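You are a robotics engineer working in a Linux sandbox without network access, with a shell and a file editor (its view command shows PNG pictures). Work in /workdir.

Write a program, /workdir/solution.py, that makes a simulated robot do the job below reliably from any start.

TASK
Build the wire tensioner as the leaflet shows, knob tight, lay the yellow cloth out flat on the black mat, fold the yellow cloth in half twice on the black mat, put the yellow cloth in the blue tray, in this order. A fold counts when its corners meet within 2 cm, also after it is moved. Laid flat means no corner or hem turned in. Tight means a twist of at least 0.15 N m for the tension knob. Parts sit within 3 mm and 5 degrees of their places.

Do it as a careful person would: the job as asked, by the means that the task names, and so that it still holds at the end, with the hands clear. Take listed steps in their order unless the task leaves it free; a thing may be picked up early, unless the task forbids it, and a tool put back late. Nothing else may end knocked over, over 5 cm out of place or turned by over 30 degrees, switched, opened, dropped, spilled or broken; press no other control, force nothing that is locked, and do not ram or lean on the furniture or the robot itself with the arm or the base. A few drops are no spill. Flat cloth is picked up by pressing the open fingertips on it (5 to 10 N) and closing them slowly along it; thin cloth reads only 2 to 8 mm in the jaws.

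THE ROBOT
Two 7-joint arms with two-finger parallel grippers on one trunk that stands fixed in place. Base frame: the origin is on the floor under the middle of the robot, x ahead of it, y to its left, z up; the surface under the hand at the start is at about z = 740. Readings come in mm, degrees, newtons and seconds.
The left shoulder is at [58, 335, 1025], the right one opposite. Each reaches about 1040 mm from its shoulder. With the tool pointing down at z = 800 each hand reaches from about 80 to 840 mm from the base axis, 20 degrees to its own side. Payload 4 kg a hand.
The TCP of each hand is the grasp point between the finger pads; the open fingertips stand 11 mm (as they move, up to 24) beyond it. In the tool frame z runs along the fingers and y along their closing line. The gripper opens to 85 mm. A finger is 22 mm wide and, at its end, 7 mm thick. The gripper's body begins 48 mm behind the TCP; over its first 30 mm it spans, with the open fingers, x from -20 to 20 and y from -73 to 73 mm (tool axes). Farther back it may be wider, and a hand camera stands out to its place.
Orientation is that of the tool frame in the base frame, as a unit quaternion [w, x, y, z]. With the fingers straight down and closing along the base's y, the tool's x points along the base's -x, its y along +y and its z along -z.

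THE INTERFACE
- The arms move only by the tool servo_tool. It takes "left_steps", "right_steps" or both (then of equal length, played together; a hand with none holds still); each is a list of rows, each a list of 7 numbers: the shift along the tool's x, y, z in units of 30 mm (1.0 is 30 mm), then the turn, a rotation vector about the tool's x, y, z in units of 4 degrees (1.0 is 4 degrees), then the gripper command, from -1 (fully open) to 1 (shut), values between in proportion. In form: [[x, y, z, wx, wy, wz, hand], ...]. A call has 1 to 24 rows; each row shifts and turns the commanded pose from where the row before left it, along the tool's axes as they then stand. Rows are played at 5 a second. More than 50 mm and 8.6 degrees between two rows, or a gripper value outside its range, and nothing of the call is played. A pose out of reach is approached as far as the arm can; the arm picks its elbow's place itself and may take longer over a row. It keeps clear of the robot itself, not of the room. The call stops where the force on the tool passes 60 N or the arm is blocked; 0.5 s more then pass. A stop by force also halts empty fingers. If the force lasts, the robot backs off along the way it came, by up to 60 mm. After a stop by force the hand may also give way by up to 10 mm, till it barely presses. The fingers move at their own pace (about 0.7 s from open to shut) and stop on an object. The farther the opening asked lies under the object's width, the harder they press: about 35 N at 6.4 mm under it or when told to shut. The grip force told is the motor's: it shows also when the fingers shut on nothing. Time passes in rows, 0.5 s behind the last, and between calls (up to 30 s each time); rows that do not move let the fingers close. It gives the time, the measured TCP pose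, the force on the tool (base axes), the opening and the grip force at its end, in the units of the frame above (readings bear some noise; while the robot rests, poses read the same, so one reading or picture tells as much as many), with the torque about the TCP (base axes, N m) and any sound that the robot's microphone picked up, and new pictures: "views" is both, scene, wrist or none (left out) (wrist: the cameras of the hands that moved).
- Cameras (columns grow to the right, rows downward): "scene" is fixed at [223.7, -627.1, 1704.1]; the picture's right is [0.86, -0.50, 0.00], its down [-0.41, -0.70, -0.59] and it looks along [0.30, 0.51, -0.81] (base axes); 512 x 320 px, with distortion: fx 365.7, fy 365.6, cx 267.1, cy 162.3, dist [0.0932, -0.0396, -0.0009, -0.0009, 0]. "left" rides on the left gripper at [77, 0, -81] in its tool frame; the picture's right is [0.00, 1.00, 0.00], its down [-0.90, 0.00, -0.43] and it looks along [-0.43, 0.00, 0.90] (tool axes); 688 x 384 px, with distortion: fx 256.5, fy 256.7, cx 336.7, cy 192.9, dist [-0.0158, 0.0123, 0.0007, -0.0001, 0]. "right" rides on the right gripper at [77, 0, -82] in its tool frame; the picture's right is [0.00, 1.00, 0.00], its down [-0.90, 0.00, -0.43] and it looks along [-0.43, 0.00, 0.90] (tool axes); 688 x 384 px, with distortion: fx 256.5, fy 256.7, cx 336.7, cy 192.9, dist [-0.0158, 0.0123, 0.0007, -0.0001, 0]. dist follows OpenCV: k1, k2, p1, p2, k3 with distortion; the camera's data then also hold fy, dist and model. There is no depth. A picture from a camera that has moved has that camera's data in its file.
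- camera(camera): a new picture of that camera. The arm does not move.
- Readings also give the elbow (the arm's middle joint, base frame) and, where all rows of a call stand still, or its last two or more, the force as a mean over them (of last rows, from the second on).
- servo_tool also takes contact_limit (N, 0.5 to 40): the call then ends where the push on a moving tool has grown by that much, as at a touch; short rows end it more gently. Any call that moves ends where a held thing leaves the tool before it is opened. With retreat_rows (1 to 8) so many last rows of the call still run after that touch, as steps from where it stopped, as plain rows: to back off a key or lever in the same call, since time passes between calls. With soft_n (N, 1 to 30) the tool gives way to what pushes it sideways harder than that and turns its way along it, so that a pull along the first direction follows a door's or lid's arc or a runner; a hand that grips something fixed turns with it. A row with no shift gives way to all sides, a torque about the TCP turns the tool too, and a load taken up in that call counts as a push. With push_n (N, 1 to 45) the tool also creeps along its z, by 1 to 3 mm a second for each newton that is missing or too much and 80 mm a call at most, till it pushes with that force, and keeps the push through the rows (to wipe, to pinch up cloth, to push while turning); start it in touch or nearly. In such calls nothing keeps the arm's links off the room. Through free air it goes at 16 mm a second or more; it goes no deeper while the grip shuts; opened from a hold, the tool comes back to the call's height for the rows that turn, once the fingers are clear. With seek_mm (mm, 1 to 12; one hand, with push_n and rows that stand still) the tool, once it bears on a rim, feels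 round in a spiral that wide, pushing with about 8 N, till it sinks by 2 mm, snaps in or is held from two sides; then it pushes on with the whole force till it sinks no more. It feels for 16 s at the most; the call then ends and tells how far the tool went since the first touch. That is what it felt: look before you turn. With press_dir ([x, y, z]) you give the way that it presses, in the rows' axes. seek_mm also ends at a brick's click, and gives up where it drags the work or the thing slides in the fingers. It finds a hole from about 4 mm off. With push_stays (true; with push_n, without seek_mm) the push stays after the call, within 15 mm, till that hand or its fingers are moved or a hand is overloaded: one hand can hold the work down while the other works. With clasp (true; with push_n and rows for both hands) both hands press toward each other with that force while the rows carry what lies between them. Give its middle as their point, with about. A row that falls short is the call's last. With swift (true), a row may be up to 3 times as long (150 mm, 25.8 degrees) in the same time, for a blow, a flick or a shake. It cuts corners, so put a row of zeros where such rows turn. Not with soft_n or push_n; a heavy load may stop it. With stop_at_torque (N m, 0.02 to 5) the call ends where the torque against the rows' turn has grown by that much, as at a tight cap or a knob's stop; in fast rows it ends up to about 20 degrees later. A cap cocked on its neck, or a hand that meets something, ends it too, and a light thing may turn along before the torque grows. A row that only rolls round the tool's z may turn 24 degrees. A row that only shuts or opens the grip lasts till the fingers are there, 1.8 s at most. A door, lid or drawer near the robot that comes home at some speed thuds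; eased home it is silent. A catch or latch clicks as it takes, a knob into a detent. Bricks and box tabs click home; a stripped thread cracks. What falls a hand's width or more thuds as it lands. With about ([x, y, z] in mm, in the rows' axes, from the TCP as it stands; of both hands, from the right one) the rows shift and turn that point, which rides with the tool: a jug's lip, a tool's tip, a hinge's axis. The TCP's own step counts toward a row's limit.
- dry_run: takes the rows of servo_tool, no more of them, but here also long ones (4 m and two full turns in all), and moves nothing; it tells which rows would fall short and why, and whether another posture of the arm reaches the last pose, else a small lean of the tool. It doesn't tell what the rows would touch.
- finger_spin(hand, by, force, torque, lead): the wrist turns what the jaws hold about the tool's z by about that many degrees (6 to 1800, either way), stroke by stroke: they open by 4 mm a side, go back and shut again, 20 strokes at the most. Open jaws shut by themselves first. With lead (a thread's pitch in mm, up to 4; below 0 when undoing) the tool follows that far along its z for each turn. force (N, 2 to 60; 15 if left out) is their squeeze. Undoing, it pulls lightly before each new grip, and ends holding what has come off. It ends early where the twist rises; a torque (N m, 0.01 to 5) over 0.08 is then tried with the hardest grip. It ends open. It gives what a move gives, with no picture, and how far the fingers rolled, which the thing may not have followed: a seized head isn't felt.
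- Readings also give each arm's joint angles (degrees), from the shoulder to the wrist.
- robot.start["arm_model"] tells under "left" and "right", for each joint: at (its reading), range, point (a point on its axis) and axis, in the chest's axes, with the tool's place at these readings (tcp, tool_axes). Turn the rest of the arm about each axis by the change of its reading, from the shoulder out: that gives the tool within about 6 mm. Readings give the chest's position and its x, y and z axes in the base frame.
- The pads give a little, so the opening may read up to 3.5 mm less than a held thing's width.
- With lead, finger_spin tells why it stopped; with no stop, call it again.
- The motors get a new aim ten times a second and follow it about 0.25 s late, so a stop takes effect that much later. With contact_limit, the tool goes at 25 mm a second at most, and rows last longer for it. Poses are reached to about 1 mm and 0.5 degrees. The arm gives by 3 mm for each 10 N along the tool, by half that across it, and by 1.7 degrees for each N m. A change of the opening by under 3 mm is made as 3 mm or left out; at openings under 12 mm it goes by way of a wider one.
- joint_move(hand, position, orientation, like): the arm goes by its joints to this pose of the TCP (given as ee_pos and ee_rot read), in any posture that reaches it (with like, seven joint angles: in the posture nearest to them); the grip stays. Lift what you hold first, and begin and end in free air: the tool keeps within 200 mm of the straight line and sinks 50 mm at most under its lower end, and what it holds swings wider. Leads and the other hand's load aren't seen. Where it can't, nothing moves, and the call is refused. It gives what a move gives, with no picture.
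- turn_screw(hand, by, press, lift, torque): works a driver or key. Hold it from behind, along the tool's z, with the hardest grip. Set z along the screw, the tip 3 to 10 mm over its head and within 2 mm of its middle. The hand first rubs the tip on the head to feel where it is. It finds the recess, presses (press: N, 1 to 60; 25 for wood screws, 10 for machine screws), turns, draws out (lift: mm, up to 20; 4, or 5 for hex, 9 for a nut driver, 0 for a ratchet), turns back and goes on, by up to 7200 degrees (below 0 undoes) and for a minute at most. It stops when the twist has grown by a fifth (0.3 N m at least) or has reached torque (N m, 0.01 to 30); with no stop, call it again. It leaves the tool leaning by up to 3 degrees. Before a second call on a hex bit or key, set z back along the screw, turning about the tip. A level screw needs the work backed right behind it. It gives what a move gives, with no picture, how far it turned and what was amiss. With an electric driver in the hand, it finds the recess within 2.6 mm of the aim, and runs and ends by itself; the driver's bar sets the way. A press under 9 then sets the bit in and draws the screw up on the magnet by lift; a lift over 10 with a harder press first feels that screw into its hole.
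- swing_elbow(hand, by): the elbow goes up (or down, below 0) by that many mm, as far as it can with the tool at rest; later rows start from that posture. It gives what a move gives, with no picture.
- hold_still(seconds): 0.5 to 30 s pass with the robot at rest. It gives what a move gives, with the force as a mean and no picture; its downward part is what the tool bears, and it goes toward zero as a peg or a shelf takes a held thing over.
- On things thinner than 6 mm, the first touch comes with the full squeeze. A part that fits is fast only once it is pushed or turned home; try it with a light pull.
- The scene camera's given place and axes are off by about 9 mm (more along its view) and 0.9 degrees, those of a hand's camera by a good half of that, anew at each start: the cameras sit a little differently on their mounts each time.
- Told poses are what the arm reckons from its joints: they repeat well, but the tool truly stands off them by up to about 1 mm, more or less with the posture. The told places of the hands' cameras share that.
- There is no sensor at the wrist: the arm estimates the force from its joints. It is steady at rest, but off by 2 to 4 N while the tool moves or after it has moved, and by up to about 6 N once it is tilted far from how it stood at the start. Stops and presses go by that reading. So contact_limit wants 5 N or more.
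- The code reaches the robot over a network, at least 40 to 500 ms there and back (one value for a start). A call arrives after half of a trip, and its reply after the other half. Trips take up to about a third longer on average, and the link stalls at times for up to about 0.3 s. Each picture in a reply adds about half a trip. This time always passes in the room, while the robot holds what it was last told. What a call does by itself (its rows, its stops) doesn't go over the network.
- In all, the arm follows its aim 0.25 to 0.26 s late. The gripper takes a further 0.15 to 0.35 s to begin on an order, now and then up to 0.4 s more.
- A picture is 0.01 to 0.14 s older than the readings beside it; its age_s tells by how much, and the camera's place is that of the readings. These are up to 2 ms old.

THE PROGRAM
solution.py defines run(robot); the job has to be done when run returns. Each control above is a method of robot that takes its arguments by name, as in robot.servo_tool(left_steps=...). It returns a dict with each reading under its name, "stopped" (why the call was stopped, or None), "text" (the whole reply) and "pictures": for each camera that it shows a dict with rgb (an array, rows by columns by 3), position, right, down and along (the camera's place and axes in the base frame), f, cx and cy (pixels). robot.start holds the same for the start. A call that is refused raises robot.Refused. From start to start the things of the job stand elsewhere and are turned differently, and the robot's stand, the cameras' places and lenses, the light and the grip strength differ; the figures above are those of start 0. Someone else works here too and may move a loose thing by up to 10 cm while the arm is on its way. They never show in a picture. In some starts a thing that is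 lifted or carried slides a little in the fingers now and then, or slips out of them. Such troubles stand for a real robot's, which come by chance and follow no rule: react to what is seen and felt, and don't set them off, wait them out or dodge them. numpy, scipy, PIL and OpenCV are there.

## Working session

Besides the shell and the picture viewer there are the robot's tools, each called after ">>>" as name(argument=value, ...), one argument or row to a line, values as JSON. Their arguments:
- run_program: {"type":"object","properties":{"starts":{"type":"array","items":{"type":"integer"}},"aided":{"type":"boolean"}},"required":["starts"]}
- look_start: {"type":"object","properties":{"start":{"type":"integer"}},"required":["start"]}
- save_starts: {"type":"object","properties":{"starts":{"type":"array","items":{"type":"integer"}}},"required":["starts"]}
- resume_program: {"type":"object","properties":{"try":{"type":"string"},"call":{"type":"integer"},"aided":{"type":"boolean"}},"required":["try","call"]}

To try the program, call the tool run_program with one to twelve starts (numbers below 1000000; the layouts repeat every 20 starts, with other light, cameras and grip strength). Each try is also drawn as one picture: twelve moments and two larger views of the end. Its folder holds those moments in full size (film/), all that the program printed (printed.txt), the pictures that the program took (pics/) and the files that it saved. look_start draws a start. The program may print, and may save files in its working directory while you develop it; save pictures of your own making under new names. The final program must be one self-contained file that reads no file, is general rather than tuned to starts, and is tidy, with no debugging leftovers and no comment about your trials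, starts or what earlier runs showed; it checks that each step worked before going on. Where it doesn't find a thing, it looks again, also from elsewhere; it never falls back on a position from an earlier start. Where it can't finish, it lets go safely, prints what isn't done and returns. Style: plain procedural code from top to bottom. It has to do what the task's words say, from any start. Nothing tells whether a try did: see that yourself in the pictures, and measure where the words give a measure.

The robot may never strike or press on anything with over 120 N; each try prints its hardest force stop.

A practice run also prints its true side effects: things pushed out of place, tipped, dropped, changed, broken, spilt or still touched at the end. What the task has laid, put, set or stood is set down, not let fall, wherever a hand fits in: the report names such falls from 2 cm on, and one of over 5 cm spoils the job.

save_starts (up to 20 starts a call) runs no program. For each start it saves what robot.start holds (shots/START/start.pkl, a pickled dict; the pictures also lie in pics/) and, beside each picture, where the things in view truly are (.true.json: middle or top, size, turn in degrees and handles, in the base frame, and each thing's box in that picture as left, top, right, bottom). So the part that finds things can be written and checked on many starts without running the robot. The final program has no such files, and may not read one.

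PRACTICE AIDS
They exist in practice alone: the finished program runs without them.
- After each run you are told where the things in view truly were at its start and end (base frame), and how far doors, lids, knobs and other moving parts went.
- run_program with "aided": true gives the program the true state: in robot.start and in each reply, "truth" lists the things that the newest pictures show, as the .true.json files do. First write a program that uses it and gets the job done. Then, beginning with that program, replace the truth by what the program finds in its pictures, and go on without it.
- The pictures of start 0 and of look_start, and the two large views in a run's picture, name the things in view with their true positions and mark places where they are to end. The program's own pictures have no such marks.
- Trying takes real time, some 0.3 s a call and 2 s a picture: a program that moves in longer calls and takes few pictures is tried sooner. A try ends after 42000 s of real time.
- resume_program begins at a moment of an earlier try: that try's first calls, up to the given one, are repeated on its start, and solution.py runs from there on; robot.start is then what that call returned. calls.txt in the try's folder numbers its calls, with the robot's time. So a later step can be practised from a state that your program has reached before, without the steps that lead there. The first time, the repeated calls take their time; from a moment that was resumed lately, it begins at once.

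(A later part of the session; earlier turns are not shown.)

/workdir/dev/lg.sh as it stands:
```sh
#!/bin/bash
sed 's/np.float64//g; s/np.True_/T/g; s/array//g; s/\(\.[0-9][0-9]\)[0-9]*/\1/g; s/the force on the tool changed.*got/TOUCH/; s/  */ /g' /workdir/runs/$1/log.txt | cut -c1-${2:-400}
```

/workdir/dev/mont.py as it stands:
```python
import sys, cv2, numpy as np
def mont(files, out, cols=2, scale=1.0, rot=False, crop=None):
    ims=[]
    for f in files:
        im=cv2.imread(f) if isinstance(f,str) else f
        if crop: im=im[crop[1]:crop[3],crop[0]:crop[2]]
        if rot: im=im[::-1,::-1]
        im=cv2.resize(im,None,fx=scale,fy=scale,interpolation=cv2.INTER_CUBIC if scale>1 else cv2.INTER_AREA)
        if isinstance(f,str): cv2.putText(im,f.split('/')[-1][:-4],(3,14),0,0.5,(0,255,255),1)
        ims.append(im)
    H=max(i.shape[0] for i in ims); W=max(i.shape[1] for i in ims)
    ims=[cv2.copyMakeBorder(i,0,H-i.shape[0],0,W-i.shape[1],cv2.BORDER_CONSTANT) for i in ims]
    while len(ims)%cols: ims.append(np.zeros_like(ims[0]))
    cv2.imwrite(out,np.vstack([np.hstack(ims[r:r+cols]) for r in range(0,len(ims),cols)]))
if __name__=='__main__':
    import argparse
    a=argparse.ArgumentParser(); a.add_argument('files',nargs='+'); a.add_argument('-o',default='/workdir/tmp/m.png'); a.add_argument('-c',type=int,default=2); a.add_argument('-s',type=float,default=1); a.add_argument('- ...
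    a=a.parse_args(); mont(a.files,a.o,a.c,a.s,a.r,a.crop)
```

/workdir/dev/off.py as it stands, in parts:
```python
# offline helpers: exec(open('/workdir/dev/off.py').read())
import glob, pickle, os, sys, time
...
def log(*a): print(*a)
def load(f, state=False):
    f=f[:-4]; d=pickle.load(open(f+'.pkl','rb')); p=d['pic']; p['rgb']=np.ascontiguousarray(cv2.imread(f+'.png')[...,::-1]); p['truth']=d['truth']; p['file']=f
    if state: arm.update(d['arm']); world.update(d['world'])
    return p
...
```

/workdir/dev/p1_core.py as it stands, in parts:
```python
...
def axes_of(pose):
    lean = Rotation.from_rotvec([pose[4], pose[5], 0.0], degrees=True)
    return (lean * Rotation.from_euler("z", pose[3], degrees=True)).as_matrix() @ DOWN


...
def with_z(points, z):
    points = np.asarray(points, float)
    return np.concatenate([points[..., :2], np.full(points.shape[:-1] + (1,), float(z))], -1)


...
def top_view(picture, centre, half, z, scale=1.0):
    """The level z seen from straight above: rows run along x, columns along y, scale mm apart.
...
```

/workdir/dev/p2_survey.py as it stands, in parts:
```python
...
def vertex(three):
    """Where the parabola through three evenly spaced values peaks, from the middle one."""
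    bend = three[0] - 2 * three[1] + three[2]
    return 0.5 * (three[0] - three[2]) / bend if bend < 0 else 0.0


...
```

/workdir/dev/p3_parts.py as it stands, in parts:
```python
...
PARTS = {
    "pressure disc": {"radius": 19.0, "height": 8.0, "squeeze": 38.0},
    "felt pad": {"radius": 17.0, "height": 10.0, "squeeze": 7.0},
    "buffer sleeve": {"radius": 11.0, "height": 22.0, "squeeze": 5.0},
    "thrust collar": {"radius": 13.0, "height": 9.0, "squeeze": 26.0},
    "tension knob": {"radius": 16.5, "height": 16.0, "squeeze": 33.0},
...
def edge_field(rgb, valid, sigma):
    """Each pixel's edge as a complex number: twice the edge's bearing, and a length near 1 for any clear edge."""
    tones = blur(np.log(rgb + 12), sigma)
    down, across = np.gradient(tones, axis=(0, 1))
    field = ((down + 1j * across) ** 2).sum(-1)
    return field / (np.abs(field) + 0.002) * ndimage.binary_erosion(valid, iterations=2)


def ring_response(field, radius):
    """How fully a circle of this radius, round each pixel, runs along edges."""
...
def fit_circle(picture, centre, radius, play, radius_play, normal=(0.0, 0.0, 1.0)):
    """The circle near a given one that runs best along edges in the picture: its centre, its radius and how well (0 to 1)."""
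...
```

```bash
cd /workdir/dev; for i in 0 1 2 3 4 6 7 8 9 10 11 12; do echo "== $i"; ./lg.sh 014_start$i 170 | grep -E '!!|seek|TROUBLE|DONE|twist|enter True|stroke True' ; done
```

```text
== 0
[259|286|s55] TROUBLE the thrust collar could not be brought over the stud
== 1
[198|215|s44] enter True 1.79 [1.6 0. 1.1]
[204|239|s44] !! stopped in row 5 (right hand): it sank and bears again, or is held from two sides; the commanded pose is now the measured one
[204|239|s44] seek time_s: 204.5
[376|659|s55] stroke True 173 1490 [ 401.4 -232.9 855.4] [ 2.4 -0.8 -0.2] 0.09
[424|793|s55] stroke True 112 2066 [ 401.7 -233.5 852.9] [-0.3 -1.4 0.9] -0.09
[425|797|s55] stroke True 1 2067 [ 402. -233.3 853. ] [ 1.8 -0.7 -0.6] 0.04
[426|805|s55] twist 0.42
[434|814|s56] DONE
== 2
[178|167|s36] !! stopped in row 3 (right hand): the held thing left the tool; the commanded pose is now the measured one
[230|230|s45] enter True 1.70 [-0.4 -0.5 0.7]
[236|255|s45] !! stopped in row 5 (right hand): it sank and bears again, or is held from two sides; the commanded pose is now the measured one
[236|255|s45] seek time_s: 236.2
[296|338|s55] enter True 0.30 [ 1.2 -1.8 0. ]
[302|360|s55] !! stopped in row 5 (right hand): it sank and bears again, or is held from two sides; the commanded pose is now the measured one
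[302|360|s55] seek time_s: 301.6
[432|742|s56] stroke True 195 1295 [ 730.4 -352.8 855.4] [ 1. -0.2 2.1] 0.25
[498|925|s56] stroke True 19 1998 [ 729.8 -350.6 853.8] [ 0.1 -0.2 0.4] -0.03
[499|930|s56] stroke True 4 2002 [ 729.8 -350.6 853.8] [ 1. -1.3 -0.7] -0.05
[501|937|s56] twist 0.33
[510|948|s57] DONE
== 3
[200|203|s40] !! stopped in row 3 (right hand): the held thing left the tool; the commanded pose is now the measured one
[448|765|s56] stroke True 82 2061 [ 491.2 -412.8 853.4] [ 0. 1.1 -0.8] -0.2
[450|769|s56] stroke True 1 2062 [ 491.1 -412.7 853.2] [ 0.1 1.6 -1.1] -0.13
[451|774|s56] twist 0.31
[460|784|s57] DONE
== 4
[164|149|s32] TROUBLE the stud of the tensioner's foot was not found
== 6
[97|92|s22] enter True 6.10 [-1. 0.1 -0.8]
[107|105|s24] enter True 0.20 [-1.4 -0.2 -1.7]
[114|114|s24] !! stopped in row 5 (right hand): it sank and bears again, or is held from two sides; the commanded pose is now the measured one
[114|114|s24] seek time_s: 113.6
[122|126|s26] enter True 1.09 [-0.4 0.9 -0.3]
[130|137|s26] !! stopped in row 5 (right hand): it sank and bears again, or is held from two sides; the commanded pose is now the measured one
[130|137|s26] seek time_s: 129.5
[235|266|s46] enter True 1.20 [-0.2 -1. 0.3]
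[242|289|s46] !! stopped in row 5 (right hand): it sank and bears again, or is held from two sides; the commanded pose is now the measured one
[242|289|s46] seek time_s: 241.8
[470|857|s64] stroke True 215 1974 [ 396.3 -208. 852.4] [-1.2 1.2 -0.8] 0.0
[479|870|s64] stroke True 2 1976 [ 396.7 -208.3 853.3] [-0.3 1. -0.7] -0.17
[481|875|s64] twist 0.39
[488|883|s65] DONE
== 7
[108|103|s27] enter True 1.79 [-1. 0.1 0.5]
[115|114|s27] !! stopped in row 5 (right hand): it sank and bears again, or is held from two sides; the commanded pose is now the measured one
[115|114|s27] seek time_s: 115.4
[139|140|s32] enter True 1.50 [-0.4 -0.9 0.2]
[147|158|s32] !! stopped in row 5 (right hand): it sank and bears again, or is held from two sides; the commanded pose is now the measured one
[147|158|s32] seek time_s: 146.9
[266|311|s59] enter True 0.69 [-0.4 0.3 0.5]
[284|398|s59] seek time_s: 283.8
[370|623|s60] stroke True 45 925 [ 487.9 -231.8 857.5] [0.2 0.8 0.6] 0.03
[377|653|s60] stroke True 89 1038 [ 489.5 -234. 857. ] [0.5 0.8 1.9] 0.12
[410|752|s60] stroke True 71 1390 [ 488.4 -232.2 856.7] [0.2 1. 1.4] 0.18
[448|870|s60] stroke True 154 1912 [ 489.7 -233.7 853.9] [-1.3 0.9 1.5] 0.18
[452|888|s60] stroke True 27 1963 [ 489.2 -235.7 852.7] [ 0.9 2.3 -0.1] 0.12
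[462|904|s60] stroke True 6 1969 [ 487.5 -232.8 853.6] [ 0.1 0.8 -0.8] -0.11
[464|910|s60] twist 0.34
[470|918|s61] DONE
== 8
[254|276|s53] TROUBLE the thrust collar could not be brought over the stud
== 9
[219|253|s51] !! heard:thud stopped in row 4 (right hand): the held thing left the tool; the commanded pose is now the measured one
[317|358|s77] enter True -1.06 [-1.6 0.8 -0.2]
[322|381|s77] !! stopped in row 5 (right hand): it sank and bears again, or is held from two sides; the commanded pose is now the measured one
[322|381|s77] seek time_s: 322.5
[359|476|s78] stroke True 62 282 [ 308.7 -330.8 858.8] [-0.6 -1.4 -0.3] -0.04
[396|587|s78] stroke True 139 798 [ 309.1 -332. 857.7] [-0.8 0.4 -2.2] -0.1
[484|822|s78] stroke True 33 2013 [ 309.3 -330.1 853. ] [-0.1 -1.6 -0.3] -0.12
[484|825|s78] stroke True 1 2013 [ 309.3 -330.1 853. ] [-0.1 -1.2 -0.8] -0.15
[486|832|s78] twist 0.7
[492|841|s79] DONE
== 10
[433|801|s58] stroke True 199 1960 [ 468.3 -150.5 851.8] [-0.2 0.5 -0.7] 0.18
[446|827|s58] stroke True 49 2032 [ 468.7 -147.1 850.9] [-0.6 -0.3 -1.3] -0.03
[447|831|s58] stroke True 1 2033 [ 468.8 -146.9 850.7] [ 0.6 0.5 -0.9] -0.12
[448|836|s58] twist 0.37
[456|844|s59] DONE
== 11
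[223|249|s48] enter True 1.35 [-0.7 -1.3 1. ]
[231|289|s48] !! stopped in row 5 (right hand): it sank and bears again, or is held from two sides; the commanded pose is now the measured one
[231|289|s48] seek time_s: 230.9
[308|431|s59] stroke True 28 28 [ 377.1 -187.2 861.6] [ 0.6 -1.1 0. ] -0.01
[312|453|s59] stroke True 15 67 [ 377.9 -187.1 861.2] [ 0.9 -1.2 0.3] 0.1
[332|514|s59] stroke True 71 291 [ 378.1 -187.3 859.9] [ 1.9 0.6 -0.2] -0.05
[352|576|s59] stroke True 54 494 [ 378. -187.3 859.6] [2. 0.2 0. ] -0.1
[354|585|s59] stroke True 11 506 [ 378.2 -187.1 859.5] [ 0.3 -0.3 0.9] 0.08
[375|649|s59] stroke True 82 742 [ 378.6 -186.1 859. ] [1.9 1.2 0.3] 0.09
[396|719|s59] stroke True 68 949 [ 378.3 -186.3 857.7] [0.5 0.5 0.1] 0.1
[448|873|s59] stroke True 6 1547 [ 377.3 -187.3 855.9] [-1.3 -0.8 -0.6] -0.04
[471|948|s59] stroke True 59 1819 [ 377.9 -185.8 854.6] [ 0.5 -0.1 0.3] 0.12
[479|979|s59] stroke True 93 1936 [ 379.1 -187.2 854.1] [-0.1 -1.1 1. ] 0.07
[482|989|s59] stroke True 21 1957 [ 378.9 -187.7 854. ] [ 1.8 -0.9 0. ] -0.11
[492|1002|s59] stroke True 1 1958 [ 376.9 -186.8 855. ] [ 0.9 -2.1 -0.6] -0.18
[494|1006|s59] twist 0.21
[502|1014|s60] DONE
== 12
[130|119|s27] enter True 1.30 [-0.4 0.8 0.4]
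[137|131|s27] !! stopped in row 5 (right hand): it sank and bears again, or is held from two sides; the commanded pose is now the measured one
[137|131|s27] seek time_s: 137.1
[471|811|s57] stroke True 213 1972 [ 411.6 -222.4 853. ] [ 1.5 1.9 -0.7] -0.24
[482|831|s57] stroke True 2 1974 [ 411. -221.7 853.6] [-0.1 -0.6 0.9] -0.16
[484|839|s57] twist 0.44
[492|850|s58] DONE
```

```bash
cd /workdir/dev; ./lg.sh 014_start0 150 | tail -18; ./lg.sh 014_start8 150 | tail -10;  ./lg.sh 014_start4 400 | tail -32
```

```text
[231|251|s47] gripped thrust collar 25.5 34.9 [-0.9 1. -0.1 0.4 0.2 0.1] [ 0.8 -0.3 0.3]
[235|256|s48] stud [ 398.4 -180.4] [ 399.1 -181.8 762.1] 0.50 [ 398.2 -180.2 843.1] 0.85 0.0
[235|256|s48] in hand [-1.3 0. 16.6] [-7.1 0.9 16.6] 5.0 0.68 25.5
[240|262|s49] in hand [-1.3 0. 16.6] [ 1. -0.1 16.6] 4.30 0.80 25.5
[240|262|s49] in place 3398 0
[241|265|s50] stud [ 398.5 -180.4] [ 398.5 -180.4 762.1] 0.49 [ 399. -181.3 843.1] 0.86 0.0
[241|265|s50] in hand [-1.3 0. 16.6] [-8.2 1.5 16.6] 4.80 0.63 25.5
[246|270|s51] in hand [-1.3 0. 16.6] [ 0.3 0.8 16.6] 4.4 0.82 25.5
[246|270|s51] in place 3415 0
[248|273|s52] stud [ 398.3 -180.4] [ 399.1 -181.8 762.1] 0.50 [ 397.9 -180.2 843.1] 0.82 0.0
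[248|273|s52] in hand [-1.3 0. 16.6] [-8.1 0.9 16.6] 5.10 0.69 25.5
[252|279|s53] in hand [-1.3 0. 16.6] [ 0.7 0.1 16.6] 4.4 0.77 25.5
[252|279|s53] in place 3411 0
[254|281|s54] stud [ 398.2 -180.3] [ 398.2 -180.3 762.1] 0.48 [ 398.7 -181. 843.1] 0.85 0.0
[254|281|s54] in hand [-1.3 0. 16.6] [-7.6 -0.7 16.6] 4.80 0.64 25.5
[259|286|s55] in hand [-1.3 0. 16.6] [ 0.9 0.2 16.6] 4.4 0.81 25.5
[259|286|s55] in place 3414 0
[259|286|s55] TROUBLE the thrust collar could not be brought over the stud
[240|256|s49] in place 4013 0
[242|259|s50] stud [ 298. -270.4] [ 298. -270.4 761.6] 0.47 [ 298. -269.6 842.6] 0.87 0.0
[242|259|s50] in hand [ 0.6 -0. 17. ] [ 0.5 -0.2 17. ] 4.2 0.73 25.5
[247|266|s51] in hand [ 0.6 -0. 17. ] [-2. 0.3 17. ] 3.60 0.68 25.5
[247|266|s51] in place 4020 0
[249|269|s52] stud [ 298.4 -270.7] [ 298.3 -273.1 761.6] 0.50 [ 298.4 -269.7 842.6] 0.87 0.0
[249|269|s52] in hand [ 0.6 -0. 17. ] [ 1. -0.6 17. ] 4.2 0.73 25.5
[254|276|s53] in hand [ 0.6 -0. 17. ] [-1.9 0.2 17. ] 3.50 0.64 25.5
[254|276|s53] in place 4013 0
[254|276|s53] TROUBLE the thrust collar could not be brought over the stud
[41|34|s8] mount left [0.09, -1.49, 10.99, -0.55, -0.54, -0.29] 0.21
[68|57|s14] mount right [1.95, -0.02, -5.71, -0.54, -0.17, -0.5] 0.20
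[68|57|s14] mat {'middle': ([444., 93.]), 'sides': ([422., 460.]), 'yaw': 0.0} 741.9
[83|70|s18] search [('felt pad', [322.0, -369.0], (0.96)), ('felt pad', [252.0, -208.0], (0.94)), ('pressure disc', [615.0, -354.0], (0.91)), ('pressure disc', [371.0, -280.0], (0.91)), ('thrust collar', [314.0, -231.0], (0.88)), ('buffer sleeve', [502.0, -319.0], (0.88)), ('tension knob', [618.0, -211.0], (0.85))] {'middle': ([ 785.2, -441.5]), 'sides': ([99.7, 76. ]), 'yaw': 92.86} 1296
[90|74|s20] rim pressure disc [-0.2 0.2 0. ] 0.95
[94|77|s20] gripped pressure disc 37.5 31.6 [-0.2 0.2 -0.4 0.3 0.1 -0.2] [-1.1 -0.2 1.4]
[164|149|s32] TROUBLE the stud of the tensioner's foot was not found
```

```bash
cd /workdir/dev; for i in 1 2 3 6 7 9 10 11 12; do ./lg.sh 014_start$i 170 | grep -A1 twist | tr '\n' ' '; echo; done;  ./lg.sh 014_start6 130 | sed -n 5,34p | grep -v '^[lrc]'; python3 mont.py ../runs/014_start0/s04[89]*.png ../runs/014_start8/s05[01]*.png  ../runs/014_start6/s02[24]*.png -c 3 -s 2.2 --crop 240 150 440 330
```

```text
[426|805|s55] twist 0.42 [428|810|s55] opened -0.08 
[501|937|s56] twist 0.33 [503|944|s56] opened 0.01 
[451|774|s56] twist 0.31 [453|780|s56] opened 0.04 
[481|875|s64] twist 0.39 [483|879|s64] opened -0.11 
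[464|910|s60] twist 0.34 [465|914|s60] opened -0.1 
[486|832|s78] twist 0.7 [488|837|s78] opened 0.16 
[448|836|s58] twist 0.37 [450|840|s58] opened 0.03 
[494|1006|s59] twist 0.21 [496|1010|s59] opened 0.0 
[484|839|s57] twist 0.44 [486|845|s57] opened 0.02 
[80|75|s20] rim pressure disc [-0.2 0.4 0. ] 0.91
[83|78|s20] gripped pressure disc 37.5 30.4 [-0.1 -0.2 0. -0. -0.1 -0.1] [-1.5 0.1 0.2]
[88|83|s21] stud [ 398.2 -208.4] [ 398.3 -208.1 761.6] 0.90 [ 398.6 -207.3 842.6] 0.69 0.0
[88|83|s21] in hand [ 0. 0. 16.6] [ 1.7 0.8 16.6] 4.5 0.88 37.5
[93|88|s22] in hand [ 0. 0. 16.6] [ 1.6 0.9 16.6] 4.4 0.88 37.5
[93|88|s22] in place 4674 0
[97|92|s22] enter True 6.10 [-1. 0.1 -0.8]
[98|94|s22] down True 6.10 81.0 [-0.4 0.7 -1.7]
[100|97|s23] stud [ 398.1 -208.5] [ 398.2 -208.1 761.6] 0.88 [ 397. -207.5 842.6] 0.74 0.0
[100|97|s23] in hand [ 0. 0. 16.6] [ 0.7 0.2 16.6] 3.90 0.67 36.8
[103|101|s24] in hand [ 0. 0. 16.6] [ 0.7 0.2 16.6] 3.80 0.68 36.8
[103|101|s24] in place 4516 0
[107|105|s24] enter True 0.20 [-1.4 -0.2 -1.7]
[114|114|s24] !! stopped in row 5 (right hand): it sank and bears again, or is held from two sides; the commanded pose is now the 
[114|114|s24] seek time_s: 113.6
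[115|116|s24] down True 31.40 81.0 [-3.3 -0.3 -3.2]
[117|119|s25] stud [ 397.3 -209. ] [ 397.3 -208.7 761.6] 0.89 [ 395.9 -208. 842.6] 0.67 0.0
[117|119|s25] in hand [ 0. 0. 16.6] [ 0.6 0.3 16.6] 4.2 0.78 36.8
[118|122|s26] in hand [ 0. 0. 16.6] [ 0.7 0.5 16.6] 4.2 0.73 36.8
```

View /workdir/tmp/m.png

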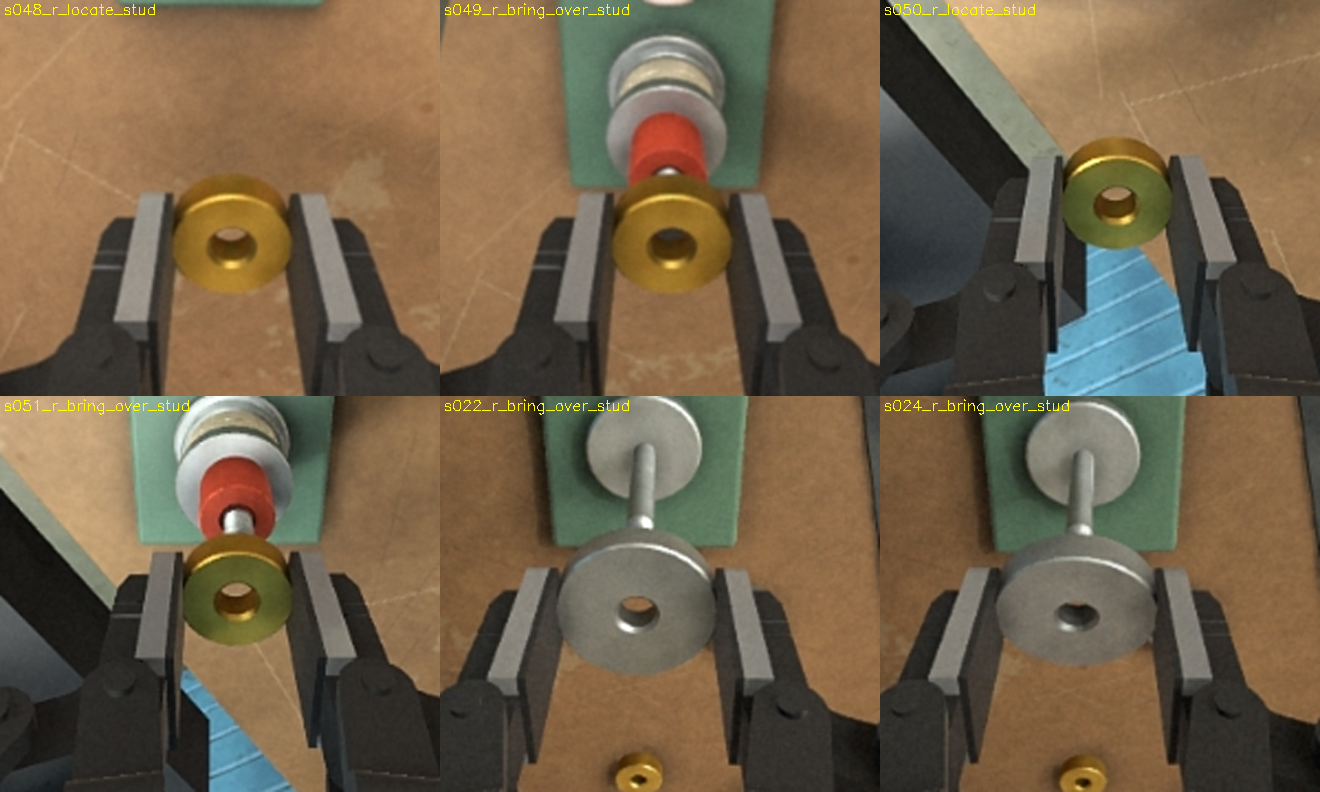

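```bash
cd /workdir/dev; cat > /tmp/t2.py <<'E'
exec(open('/workdir/dev/off.py').read())
import re
def seen2(picture, kind, held):
    axes, tcp = axes_of(picture["pose"]), picture["pose"][:3]
    top = tcp + axes @ held
    rgb, valid, origin = top_view(picture, top, 30, top[2], 0.5)
    field = edge_field(rgb, np.ones_like(valid), 1.2)
    field = field/ (np.abs(field)+0.3)*1.3
    score = 0.5*ring_response(field, 2*PARTS[kind]["radius"]) + 0.5*ring_response(field, 2*HOLES[kind])
    grid = origin + 0.5*np.stack(np.indices(score.shape),-1)
    local = (with_z(grid, top[2]) - top) @ axes
    score = score*((np.abs(local[...,0])<8)&(np.abs(local[...,1])<2.5))
    a,b = np.unravel_index(score.argmax(), score.shape)
    c = with_z(origin+0.5*np.array([a+vertex(score[a-1:a+2,b]), b+vertex(score[a,b-1:b+2])]), top[2])
    h,r,q = fit_circle(picture, c, HOLES[kind], 0.5, 0.5, -axes[:,2])
    return axes.T@(c-tcp)-held, score.max(), axes.T@(h-tcp)-held, q
HOLES={'pressure disc':4.5,'felt pad':4.2,'buffer sleeve':4.3,'thrust collar':4.5,'tension knob':3.8}
for s in (0,1,2,6,7,8,11,12):
    run='014_start%d'%s; kind=None; out=''
    for line in open(f'/workdir/runs/{run}/log.txt'):
        m=re.match(r'\[\d+\|\d+\|s(\d+)\] (.*)',line)
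        if not m: continue
        n,t=int(m[1]),m[2]
        if t.startswith('gripped'): kind=' '.join(t.split()[1:3]); out+='\n%d %-14s'%(s,kind); k=0
        if t.startswith('enter') : out+=' '+t[6:15]
        if t.startswith('in hand'):
            k+=1
            if k>2: continue
            v=re.findall(r'\[([^\]]*)\]',t); held=np.array(v[0].split(),float); old=np.array(v[1].split(),float)
            p=load(glob.glob(f'/workdir/runs/{run}/s{n:03d}_*.png')[0],True)
            a,sc,b,q=seen2(p,kind,held)
            out+=' | old %4.1f %4.1f ring %4.1f %4.1f %.2f fine %4.1f %4.1f'%(*(old-held)[:2],*a[:2],sc,*b[:2])
    print(out)
E
python3 /tmp/t2.py; python3 mont.py ../runs/014_start4/s01[5678]*.png -c 2 -s 0.8
```

```text
0 pressure disc  | old  1.0 -0.2 ring  0.8 -0.3 0.79 fine  0.9 -0.2 | old  0.9 -0.1 ring  0.8 -0.1 0.77 fine  0.9 -0.1 False 7.7
0 felt pad       | old  0.7 -0.2 ring  0.5 -0.3 0.66 fine  0.5 -0.1 | old  0.8 -0.4 ring  0.6 -0.3 0.67 fine  0.6 -0.3 False 8.2
0 felt pad       | old  1.8  0.2 ring  2.0  0.1 0.66 fine  2.0  0.3 | old  0.7 -0.2 ring  0.8 -0.3 0.68 fine  0.7 -0.1 False 8.4
0 pressure disc  | old  0.3  0.1 ring  0.0  0.1 0.80 fine  0.2  0.1 | old -0.4 -0.4 ring -0.5 -0.3 0.81 fine -0.4 -0.3 False 7.8
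0 buffer sleeve  | old  0.6  0.0 ring  0.8  0.1 0.72 fine  0.5  0.0 | old  0.8 -0.1 ring  1.0 -0.0 0.72 fine  0.7 -0.1 False 8.2
0 thrust collar  | old -5.8  0.9 ring  3.4  0.3 0.75 fine  2.8  0.3 | old  2.3 -0.1 ring  2.5 -0.1 0.83 fine  2.3 -0.1

1 pressure disc  | old  1.2  0.4 ring  0.9  0.3 0.77 fine  1.2  0.4 | old  0.3  0.1 ring  0.5  0.0 0.78 fine  0.3  0.1 False 8.4
1 felt pad       | old -0.2 -0.1 ring  0.3  0.1 0.61 fine  0.2  0.3 | old  0.5  0.3 ring  0.7  0.2 0.54 fine  0.5  0.4 False 8.4
1 felt pad       | old  0.5  0.6 ring  0.7  0.3 0.59 fine  0.5  0.6 | old  0.6  0.4 ring  0.7  0.4 0.52 fine  0.6  0.4 False 8.3
1 pressure disc  | old  0.8  0.4 ring  0.5  0.2 0.75 fine  0.7  0.4 | old  0.3  0.2 ring  0.5  0.2 0.75 fine  0.3  0.2 False 7.6
1 buffer sleeve  | old  0.5  0.4 ring  0.5  0.2 0.71 fine  0.6  0.4 | old  0.6  0.2 ring  0.5  0.2 0.74 fine  0.5  0.2 True 1.79
1 thrust collar  | old  0.4  0.3 ring  0.6  0.8 0.70 fine  0.4  0.3 | old  0.1  0.4 ring  0.3  0.6 0.74 fine  0.1  0.4 False 8.2
1 tension knob   | old -0.2  0.5 ring  0.2  0.2 0.80 fine -0.2  0.4 | old -0.6  0.4 ring -0.1  0.2 0.80 fine -0.6  0.4 False 4.9

2 pressure disc  | old -0.3 -0.2 ring -0.2 -0.0 0.85 fine -0.3 -0.3 | old  0.0 -0.6 ring -0.0 -0.5 0.84 fine  0.1 -0.5 False 8.4
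2 felt pad       | old -0.2 -0.2 ring -0.5 -0.7 0.71 fine -0.2 -0.2 | old -0.2  0.2 ring -0.4 -0.2 0.70 fine -0.1  0.1 False 7.9
2 felt pad       | old  0.8 -0.1 ring  0.7 -0.5 0.69 fine  0.9 -0.0 | old  0.2  0.0 ring  0.0 -0.4 0.71 fine  0.2  0.0 False 7.2
2 pressure disc 
2 pressure disc  | old  0.1  0.0 ring  0.1 -0.0 0.86 fine  0.2  0.0 | old  0.5 -0.2 ring  0.4 -0.2 0.83 fine  0.4 -0.2 False 8.2
2 buffer sleeve  | old  0.1 -0.7 ring  0.2 -0.8 0.78 fine  0.2 -0.8 | old  0.3 -0.7 ring  0.4 -0.7 0.78 fine  0.3 -0.5 True 1.70
2 thrust collar  | old  1.1 -0.1 ring  1.2 -0.5 0.71 fine  1.1 -0.1 | old  6.7 -1.2 ring  0.4 -0.8 0.69 fine  0.4 -0.8 False 7.1
2 tension knob   | old -0.9 -0.4 ring -0.6 -0.6 0.77 fine -0.9 -0.4 | old -0.8  0.0 ring -0.6 -0.3 0.75 fine -0.9  0.0 True 0.30

6 pressure disc  | old  1.7  0.8 ring  1.8  1.2 0.74 fine  1.7  0.8 | old  1.6  0.9 ring  1.5  1.5 0.75 fine  1.6  0.9 True 6.10 True 0.20 True 1.09
6 felt pad       | old  1.0  0.5 ring  0.9  0.6 0.62 fine  0.9  0.4 | old  1.1  0.7 ring  0.8  0.9 0.62 fine  0.9  0.6 False 8.0
6 felt pad       | old  0.3  0.6 ring  0.9  0.8 0.60 fine  0.5  0.6 | old  0.5  0.6 ring  0.7  0.9 0.61 fine  0.6  0.6 False 7.6
6 pressure disc  | old  1.2  0.5 ring  1.1  1.2 0.75 fine  1.2  0.6 | old  1.3  0.8 ring  1.2  1.3 0.78 fine  1.3  0.9 False 8.1
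6 buffer sleeve  | old  1.4  0.7 ring  1.5  0.8 0.63 fine  1.4  0.7 | old  1.7  0.3 ring  1.8  0.4 0.63 fine  1.7  0.3 True 1.20
6 thrust collar  | old  1.6  0.4 ring  1.7  1.1 0.70 fine  1.7  1.1 | old  1.1  0.5 ring  1.5  1.3 0.73 fine  0.4  1.0 False 8.1
6 tension knob   | old -1.1 -0.8 ring -0.6 -0.2 0.78 fine -1.1 -0.8 | old -0.8  0.5 ring -0.2  1.0 0.80 fine -0.8  0.6 False 5.7

7 pressure disc  | old  0.4  0.4 ring  0.4  0.2 0.82 fine  0.4  0.4 | old  0.5  0.4 ring  0.6  0.3 0.83 fine  0.6  0.4 False 8.0
7 felt pad       | old  0.8  0.2 ring  0.6  0.1 0.73 fine  0.8  0.3 | old  1.0  0.1 ring  0.9 -0.0 0.73 fine  0.9  0.1 True 1.79
7 felt pad       | old  1.7  0.3 ring  1.7  0.1 0.70 fine  1.7  0.4 | old  1.5 -0.2 ring  1.6 -0.3 0.71 fine  1.6 -0.1 True 1.50
7 pressure disc  | old  1.4  0.6 ring  1.4  0.3 0.79 fine  1.4  0.5 | old  1.2  0.2 ring  1.1  0.1 0.82 fine  1.2  0.3 False 7.2
7 buffer sleeve  | old  2.3 -0.3 ring  2.4 -0.4 0.77 fine  2.2 -0.2 | old  1.1  0.6 ring  1.3  0.4 0.77 fine  1.1  0.6 False 7.8
7 thrust collar  | old  0.8  0.2 ring  1.8  0.2 0.69 fine  1.8  0.2 | old  1.9  0.2 ring  1.9 -0.0 0.74 fine  1.9  0.1 False 8.2
7 tension knob   | old  0.1  0.5 ring  0.6  0.2 0.81 fine  0.1  0.5 | old -0.3  0.1 ring  0.1 -0.2 0.81 fine -0.4  0.1 True 0.69

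8 pressure disc  | old  0.9 -0.6 ring  1.0 -0.7 0.81 fine  1.0 -0.6 | old  1.4 -0.5 ring  1.6 -0.9 0.82 fine  1.4 -0.4 False 8.3
8 felt pad       | old  1.1 -0.4 ring  0.8 -0.4 0.65 fine  1.1 -0.3 | old  0.5 -0.1 ring  0.8 -0.1 0.60 fine  0.7  0.0 False 8.3
8 felt pad       | old -0.1  0.0 ring  0.1 -0.1 0.60 fine -0.1 -0.0 | old -0.4 -0.4 ring -0.1 -0.6 0.60 fine -0.2 -0.4 False 7.9
8 pressure disc  | old  0.4 -0.6 ring  0.3 -0.7 0.81 fine  0.4 -0.8 | old  0.2 -1.2 ring  0.4 -1.7 0.82 fine  0.2 -1.3 False 8.3
8 buffer sleeve  | old  0.4  0.1 ring  0.5 -0.1 0.79 fine  0.4  0.1 | old  0.4 -0.4 ring  0.3 -0.4 0.79 fine  0.4 -0.3 False 7.6
8 thrust collar  | old  0.5  0.1 ring  0.6 -0.5 0.65 fine  0.4  0.1 | old -2.6  0.1 ring  0.3 -0.8 0.69 fine  0.1 -0.2

11 pressure disc  | old  1.6  0.3 ring  1.7  0.3 0.81 fine  1.7  0.3 | old  1.0  0.3 ring  1.0  0.4 0.83 fine  1.0  0.2 False 7.6
11 felt pad       | old  0.5  0.2 ring  0.1  0.7 0.73 fine  0.3  0.1 | old  0.5  0.6 ring  0.2  1.1 0.74 fine  0.4  0.6 False 7.8
11 felt pad       | old  1.5  0.2 ring  1.0  0.5 0.71 fine  1.3  0.1 | old  0.8 -0.0 ring  0.3  0.5 0.71 fine  0.6 -0.1 False 7.9
11 pressure disc  | old  0.4  0.6 ring  0.5  0.6 0.86 fine  0.5  0.6 | old  0.6  0.9 ring  0.6  0.9 0.85 fine  0.6  0.8 False 8.7
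11 buffer sleeve  | old  0.5  0.8 ring  0.5  1.0 0.79 fine  0.5  0.7 | old -0.1  0.8 ring -0.0  1.1 0.80 fine -0.1  0.8 True 1.35
11 thrust collar  | old  0.5  0.2 ring  0.4  0.4 0.78 fine  0.0  0.3 | old  0.1  0.3 ring  0.4  0.6 0.77 fine -0.1  0.3 False 7.9
11 tension knob   | old  0.0  0.9 ring  0.5  1.1 0.80 fine -0.0  0.9 | old -0.4  0.3 ring -0.0  0.6 0.80 fine -0.3  0.4 False 4.4

12 pressure disc  | old  1.4 -0.4 ring  1.4 -0.4 0.84 fine  1.5 -0.5 | old  1.7 -0.0 ring  1.6 -0.0 0.84 fine  1.8 -0.1 False 8.0
12 felt pad       | old  1.7  0.2 ring  1.7  0.2 0.74 fine  1.9  0.2 | old  1.5  0.9 ring  1.5  1.0 0.73 fine  1.6  0.9 True 1.30
12 felt pad       | old  1.0 -0.3 ring  0.6 -0.2 0.74 fine  0.9 -0.3 | old  1.4  0.2 ring  1.1  0.4 0.74 fine  1.3  0.2 False 7.5
12 pressure disc  | old  1.1  0.3 ring  0.9  0.4 0.84 fine  1.0  0.4 | old  1.3  0.0 ring  1.2  0.1 0.85 fine  1.3  0.0 False 7.8
12 buffer sleeve  | old  0.7 -0.2 ring  0.7 -0.3 0.81 fine  0.6 -0.3 | old  1.3  0.4 ring  1.3  0.5 0.77 fine  1.2  0.3 False 8.3
12 thrust collar  | old  0.6  0.6 ring  1.5  0.9 0.68 fine  0.5  0.5 | old  1.2  1.0 ring  1.5  0.4 0.73 fine  1.2  1.0 False 7.9
12 tension knob   | old -0.4  0.4 ring  0.3  0.5 0.81 fine -0.3  0.4 | old  0.1  0.4 ring  0.7  0.4 0.78 fine  0.2  0.4 False 5.0
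```

View /workdir/tmp/m.png

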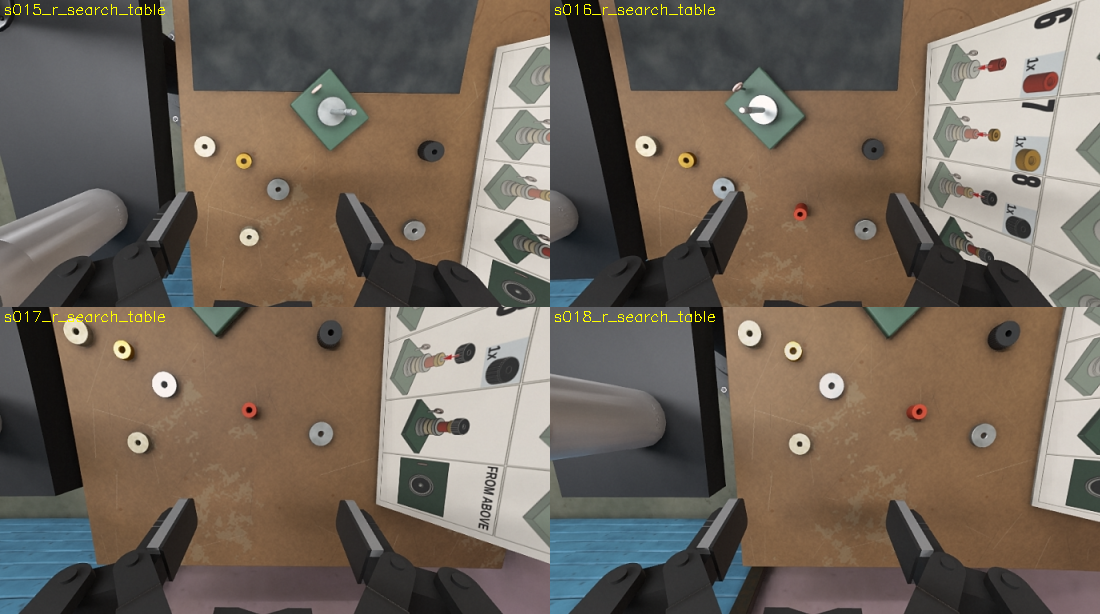

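```bash
cd /workdir/dev; ./lg.sh 014_start9 260 | awk '/s5[0-9]\]|s6[0-9]\]|s7[0-2]\]/' | grep -v 'in hand\|in place'; ./lg.sh 014_start3 260 | awk '/s39\]|s4[0-8]\]/' | grep -v 'in hand\|in place'; ls ../runs/014_start9 | grep png | sed -n 50,72p | tr '\n' ' '; python3 mont.py ../runs/014_start9/s05[2-9]*.png ../runs/014_start9/s06[0-3]*.png -c 3 -s 0.6
```

```text
[212|246|s51] rim thrust collar [ 0.1 -0.1 0. ] 0.91
[216|249|s51] gripped thrust collar 25.2 43.8 [-0.7 -0.1 0.1 0.2 0. -0.3] [0.1 0.3 0.6]
[219|253|s51] !! heard:thud stopped in row 4 (right hand): the held thing left the tool; the commanded pose is now the measured one
[223|258|s54] stud [ 307.5 -329.3] [ 307.7 -330.5 761.9] 0.58 [ 308.3 -330.1 842.9] 0.80 0.0
[225|259|s54] opened -0.02
[227|261|s55] rim thrust collar [-2. 0.7 0. ] 0.40
[232|264|s56] rim thrust collar [1.7 1.1 0. ] 0.33
[248|279|s60] search [('thrust collar', [380.0, -481.0], (0.92)), ('tension knob', [344.0, -547.0], (0.83))] {'middle': ([ 307.2, -334.2]), 'sides': ([93.8, 79.2]), 'yaw': 65.87} 1862
[253|283|s62] rim thrust collar [-0.3 -0.1 0. ] 0.89
[256|285|s62] gripped thrust collar 25.2 43.8 [ 0.6 -0. 0.5 0. 0. -0.3] [ 0.6 -2.1 -0.2]
[260|290|s63] stud [ 308.2 -329.2] [ 307.9 -331.3 761.9] 0.51 [ 308. -332.1 842.9] 0.85 0.0
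[263|296|s65] stud [ 307.8 -329.4] [ 308. -331.3 761.9] 0.59 [ 308.1 -332.3 842.9] 0.83 0.0
[266|303|s66] enter False 8.09 [-0.5 0.4 -1. ]
[268|309|s66] down True 22.19 23.0 [-0.8 -0.5 -1. ]
[269|312|s66] opened 0.06
[271|314|s67] rim thrust collar [0. 0. 0.] 0.89
[278|320|s69] rim tension knob [0.8 0.5 0. ] 0.77
[286|326|s71] rim tension knob [0. 0.1 0. ] 0.74
[193|198|s40] rim buffer sleeve [ 0.3 -0.6 0. ] 0.84
[197|200|s40] gripped buffer sleeve 20.3 12.8 [ 0.6 1.4 0. 0. 0.5 -0. ] [-0. 0.3 -1.2]
[200|203|s40] !! stopped in row 3 (right hand): the held thing left the tool; the commanded pose is now the measured one
[206|210|s43] rim buffer sleeve [ 0. -0.3 0. ] 0.83
[210|213|s43] gripped buffer sleeve 20.0 10.8 [ 0.2 0.2 -0.5 -0.5 -0.3 0.2] [-1.3 0.7 -0.4]
[216|221|s44] stud [ 489.6 -413.9] [ 487.7 -415.2 762.5] 0.55 [ 489.4 -414.1 843.5] 0.93 0.0
[223|232|s45] enter False 8.41 [-0.4 -0.1 0.3]
[228|251|s45] down False 44.69 45.0 [ 3.7 -0.3 2. ]
[229|256|s45] opened 0.1
[232|258|s46] rim buffer sleeve [-0.5 0.2 0. ] 0.68
[237|262|s48] rim thrust collar [ 0.1 -0.1 0. ] 0.83
[241|265|s48] gripped thrust collar 26.0 39.8 [ 0.3 -0.3 -0.1 -0.1 -0. -0.2] [-0.1 -0.9 -0.6]
s049_r_on_stack.png s050_r_inspect_part.png s051_r_take_part.png s052_r_locate_stud.png s053_r_locate_stud.png s054_r_locate_stud.png s055_r_on_stack.png s056_r_on_stack.png s057_r_search_table.png s058_r_search_table.png s059_r_search_table.png s060_r_search_table.png s061_r_inspect_part.png s062_r_take_part.png s063_r_locate_stud.png s064_r_bring_over_stud.png s065_r_locate_stud.png s066_r_bring_over_stud.png s067_r_on_stack.png s068_r_inspect_part.png s069_r_take_part.png s070_r_inspect_part.png s071_r_take_part.png 
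```

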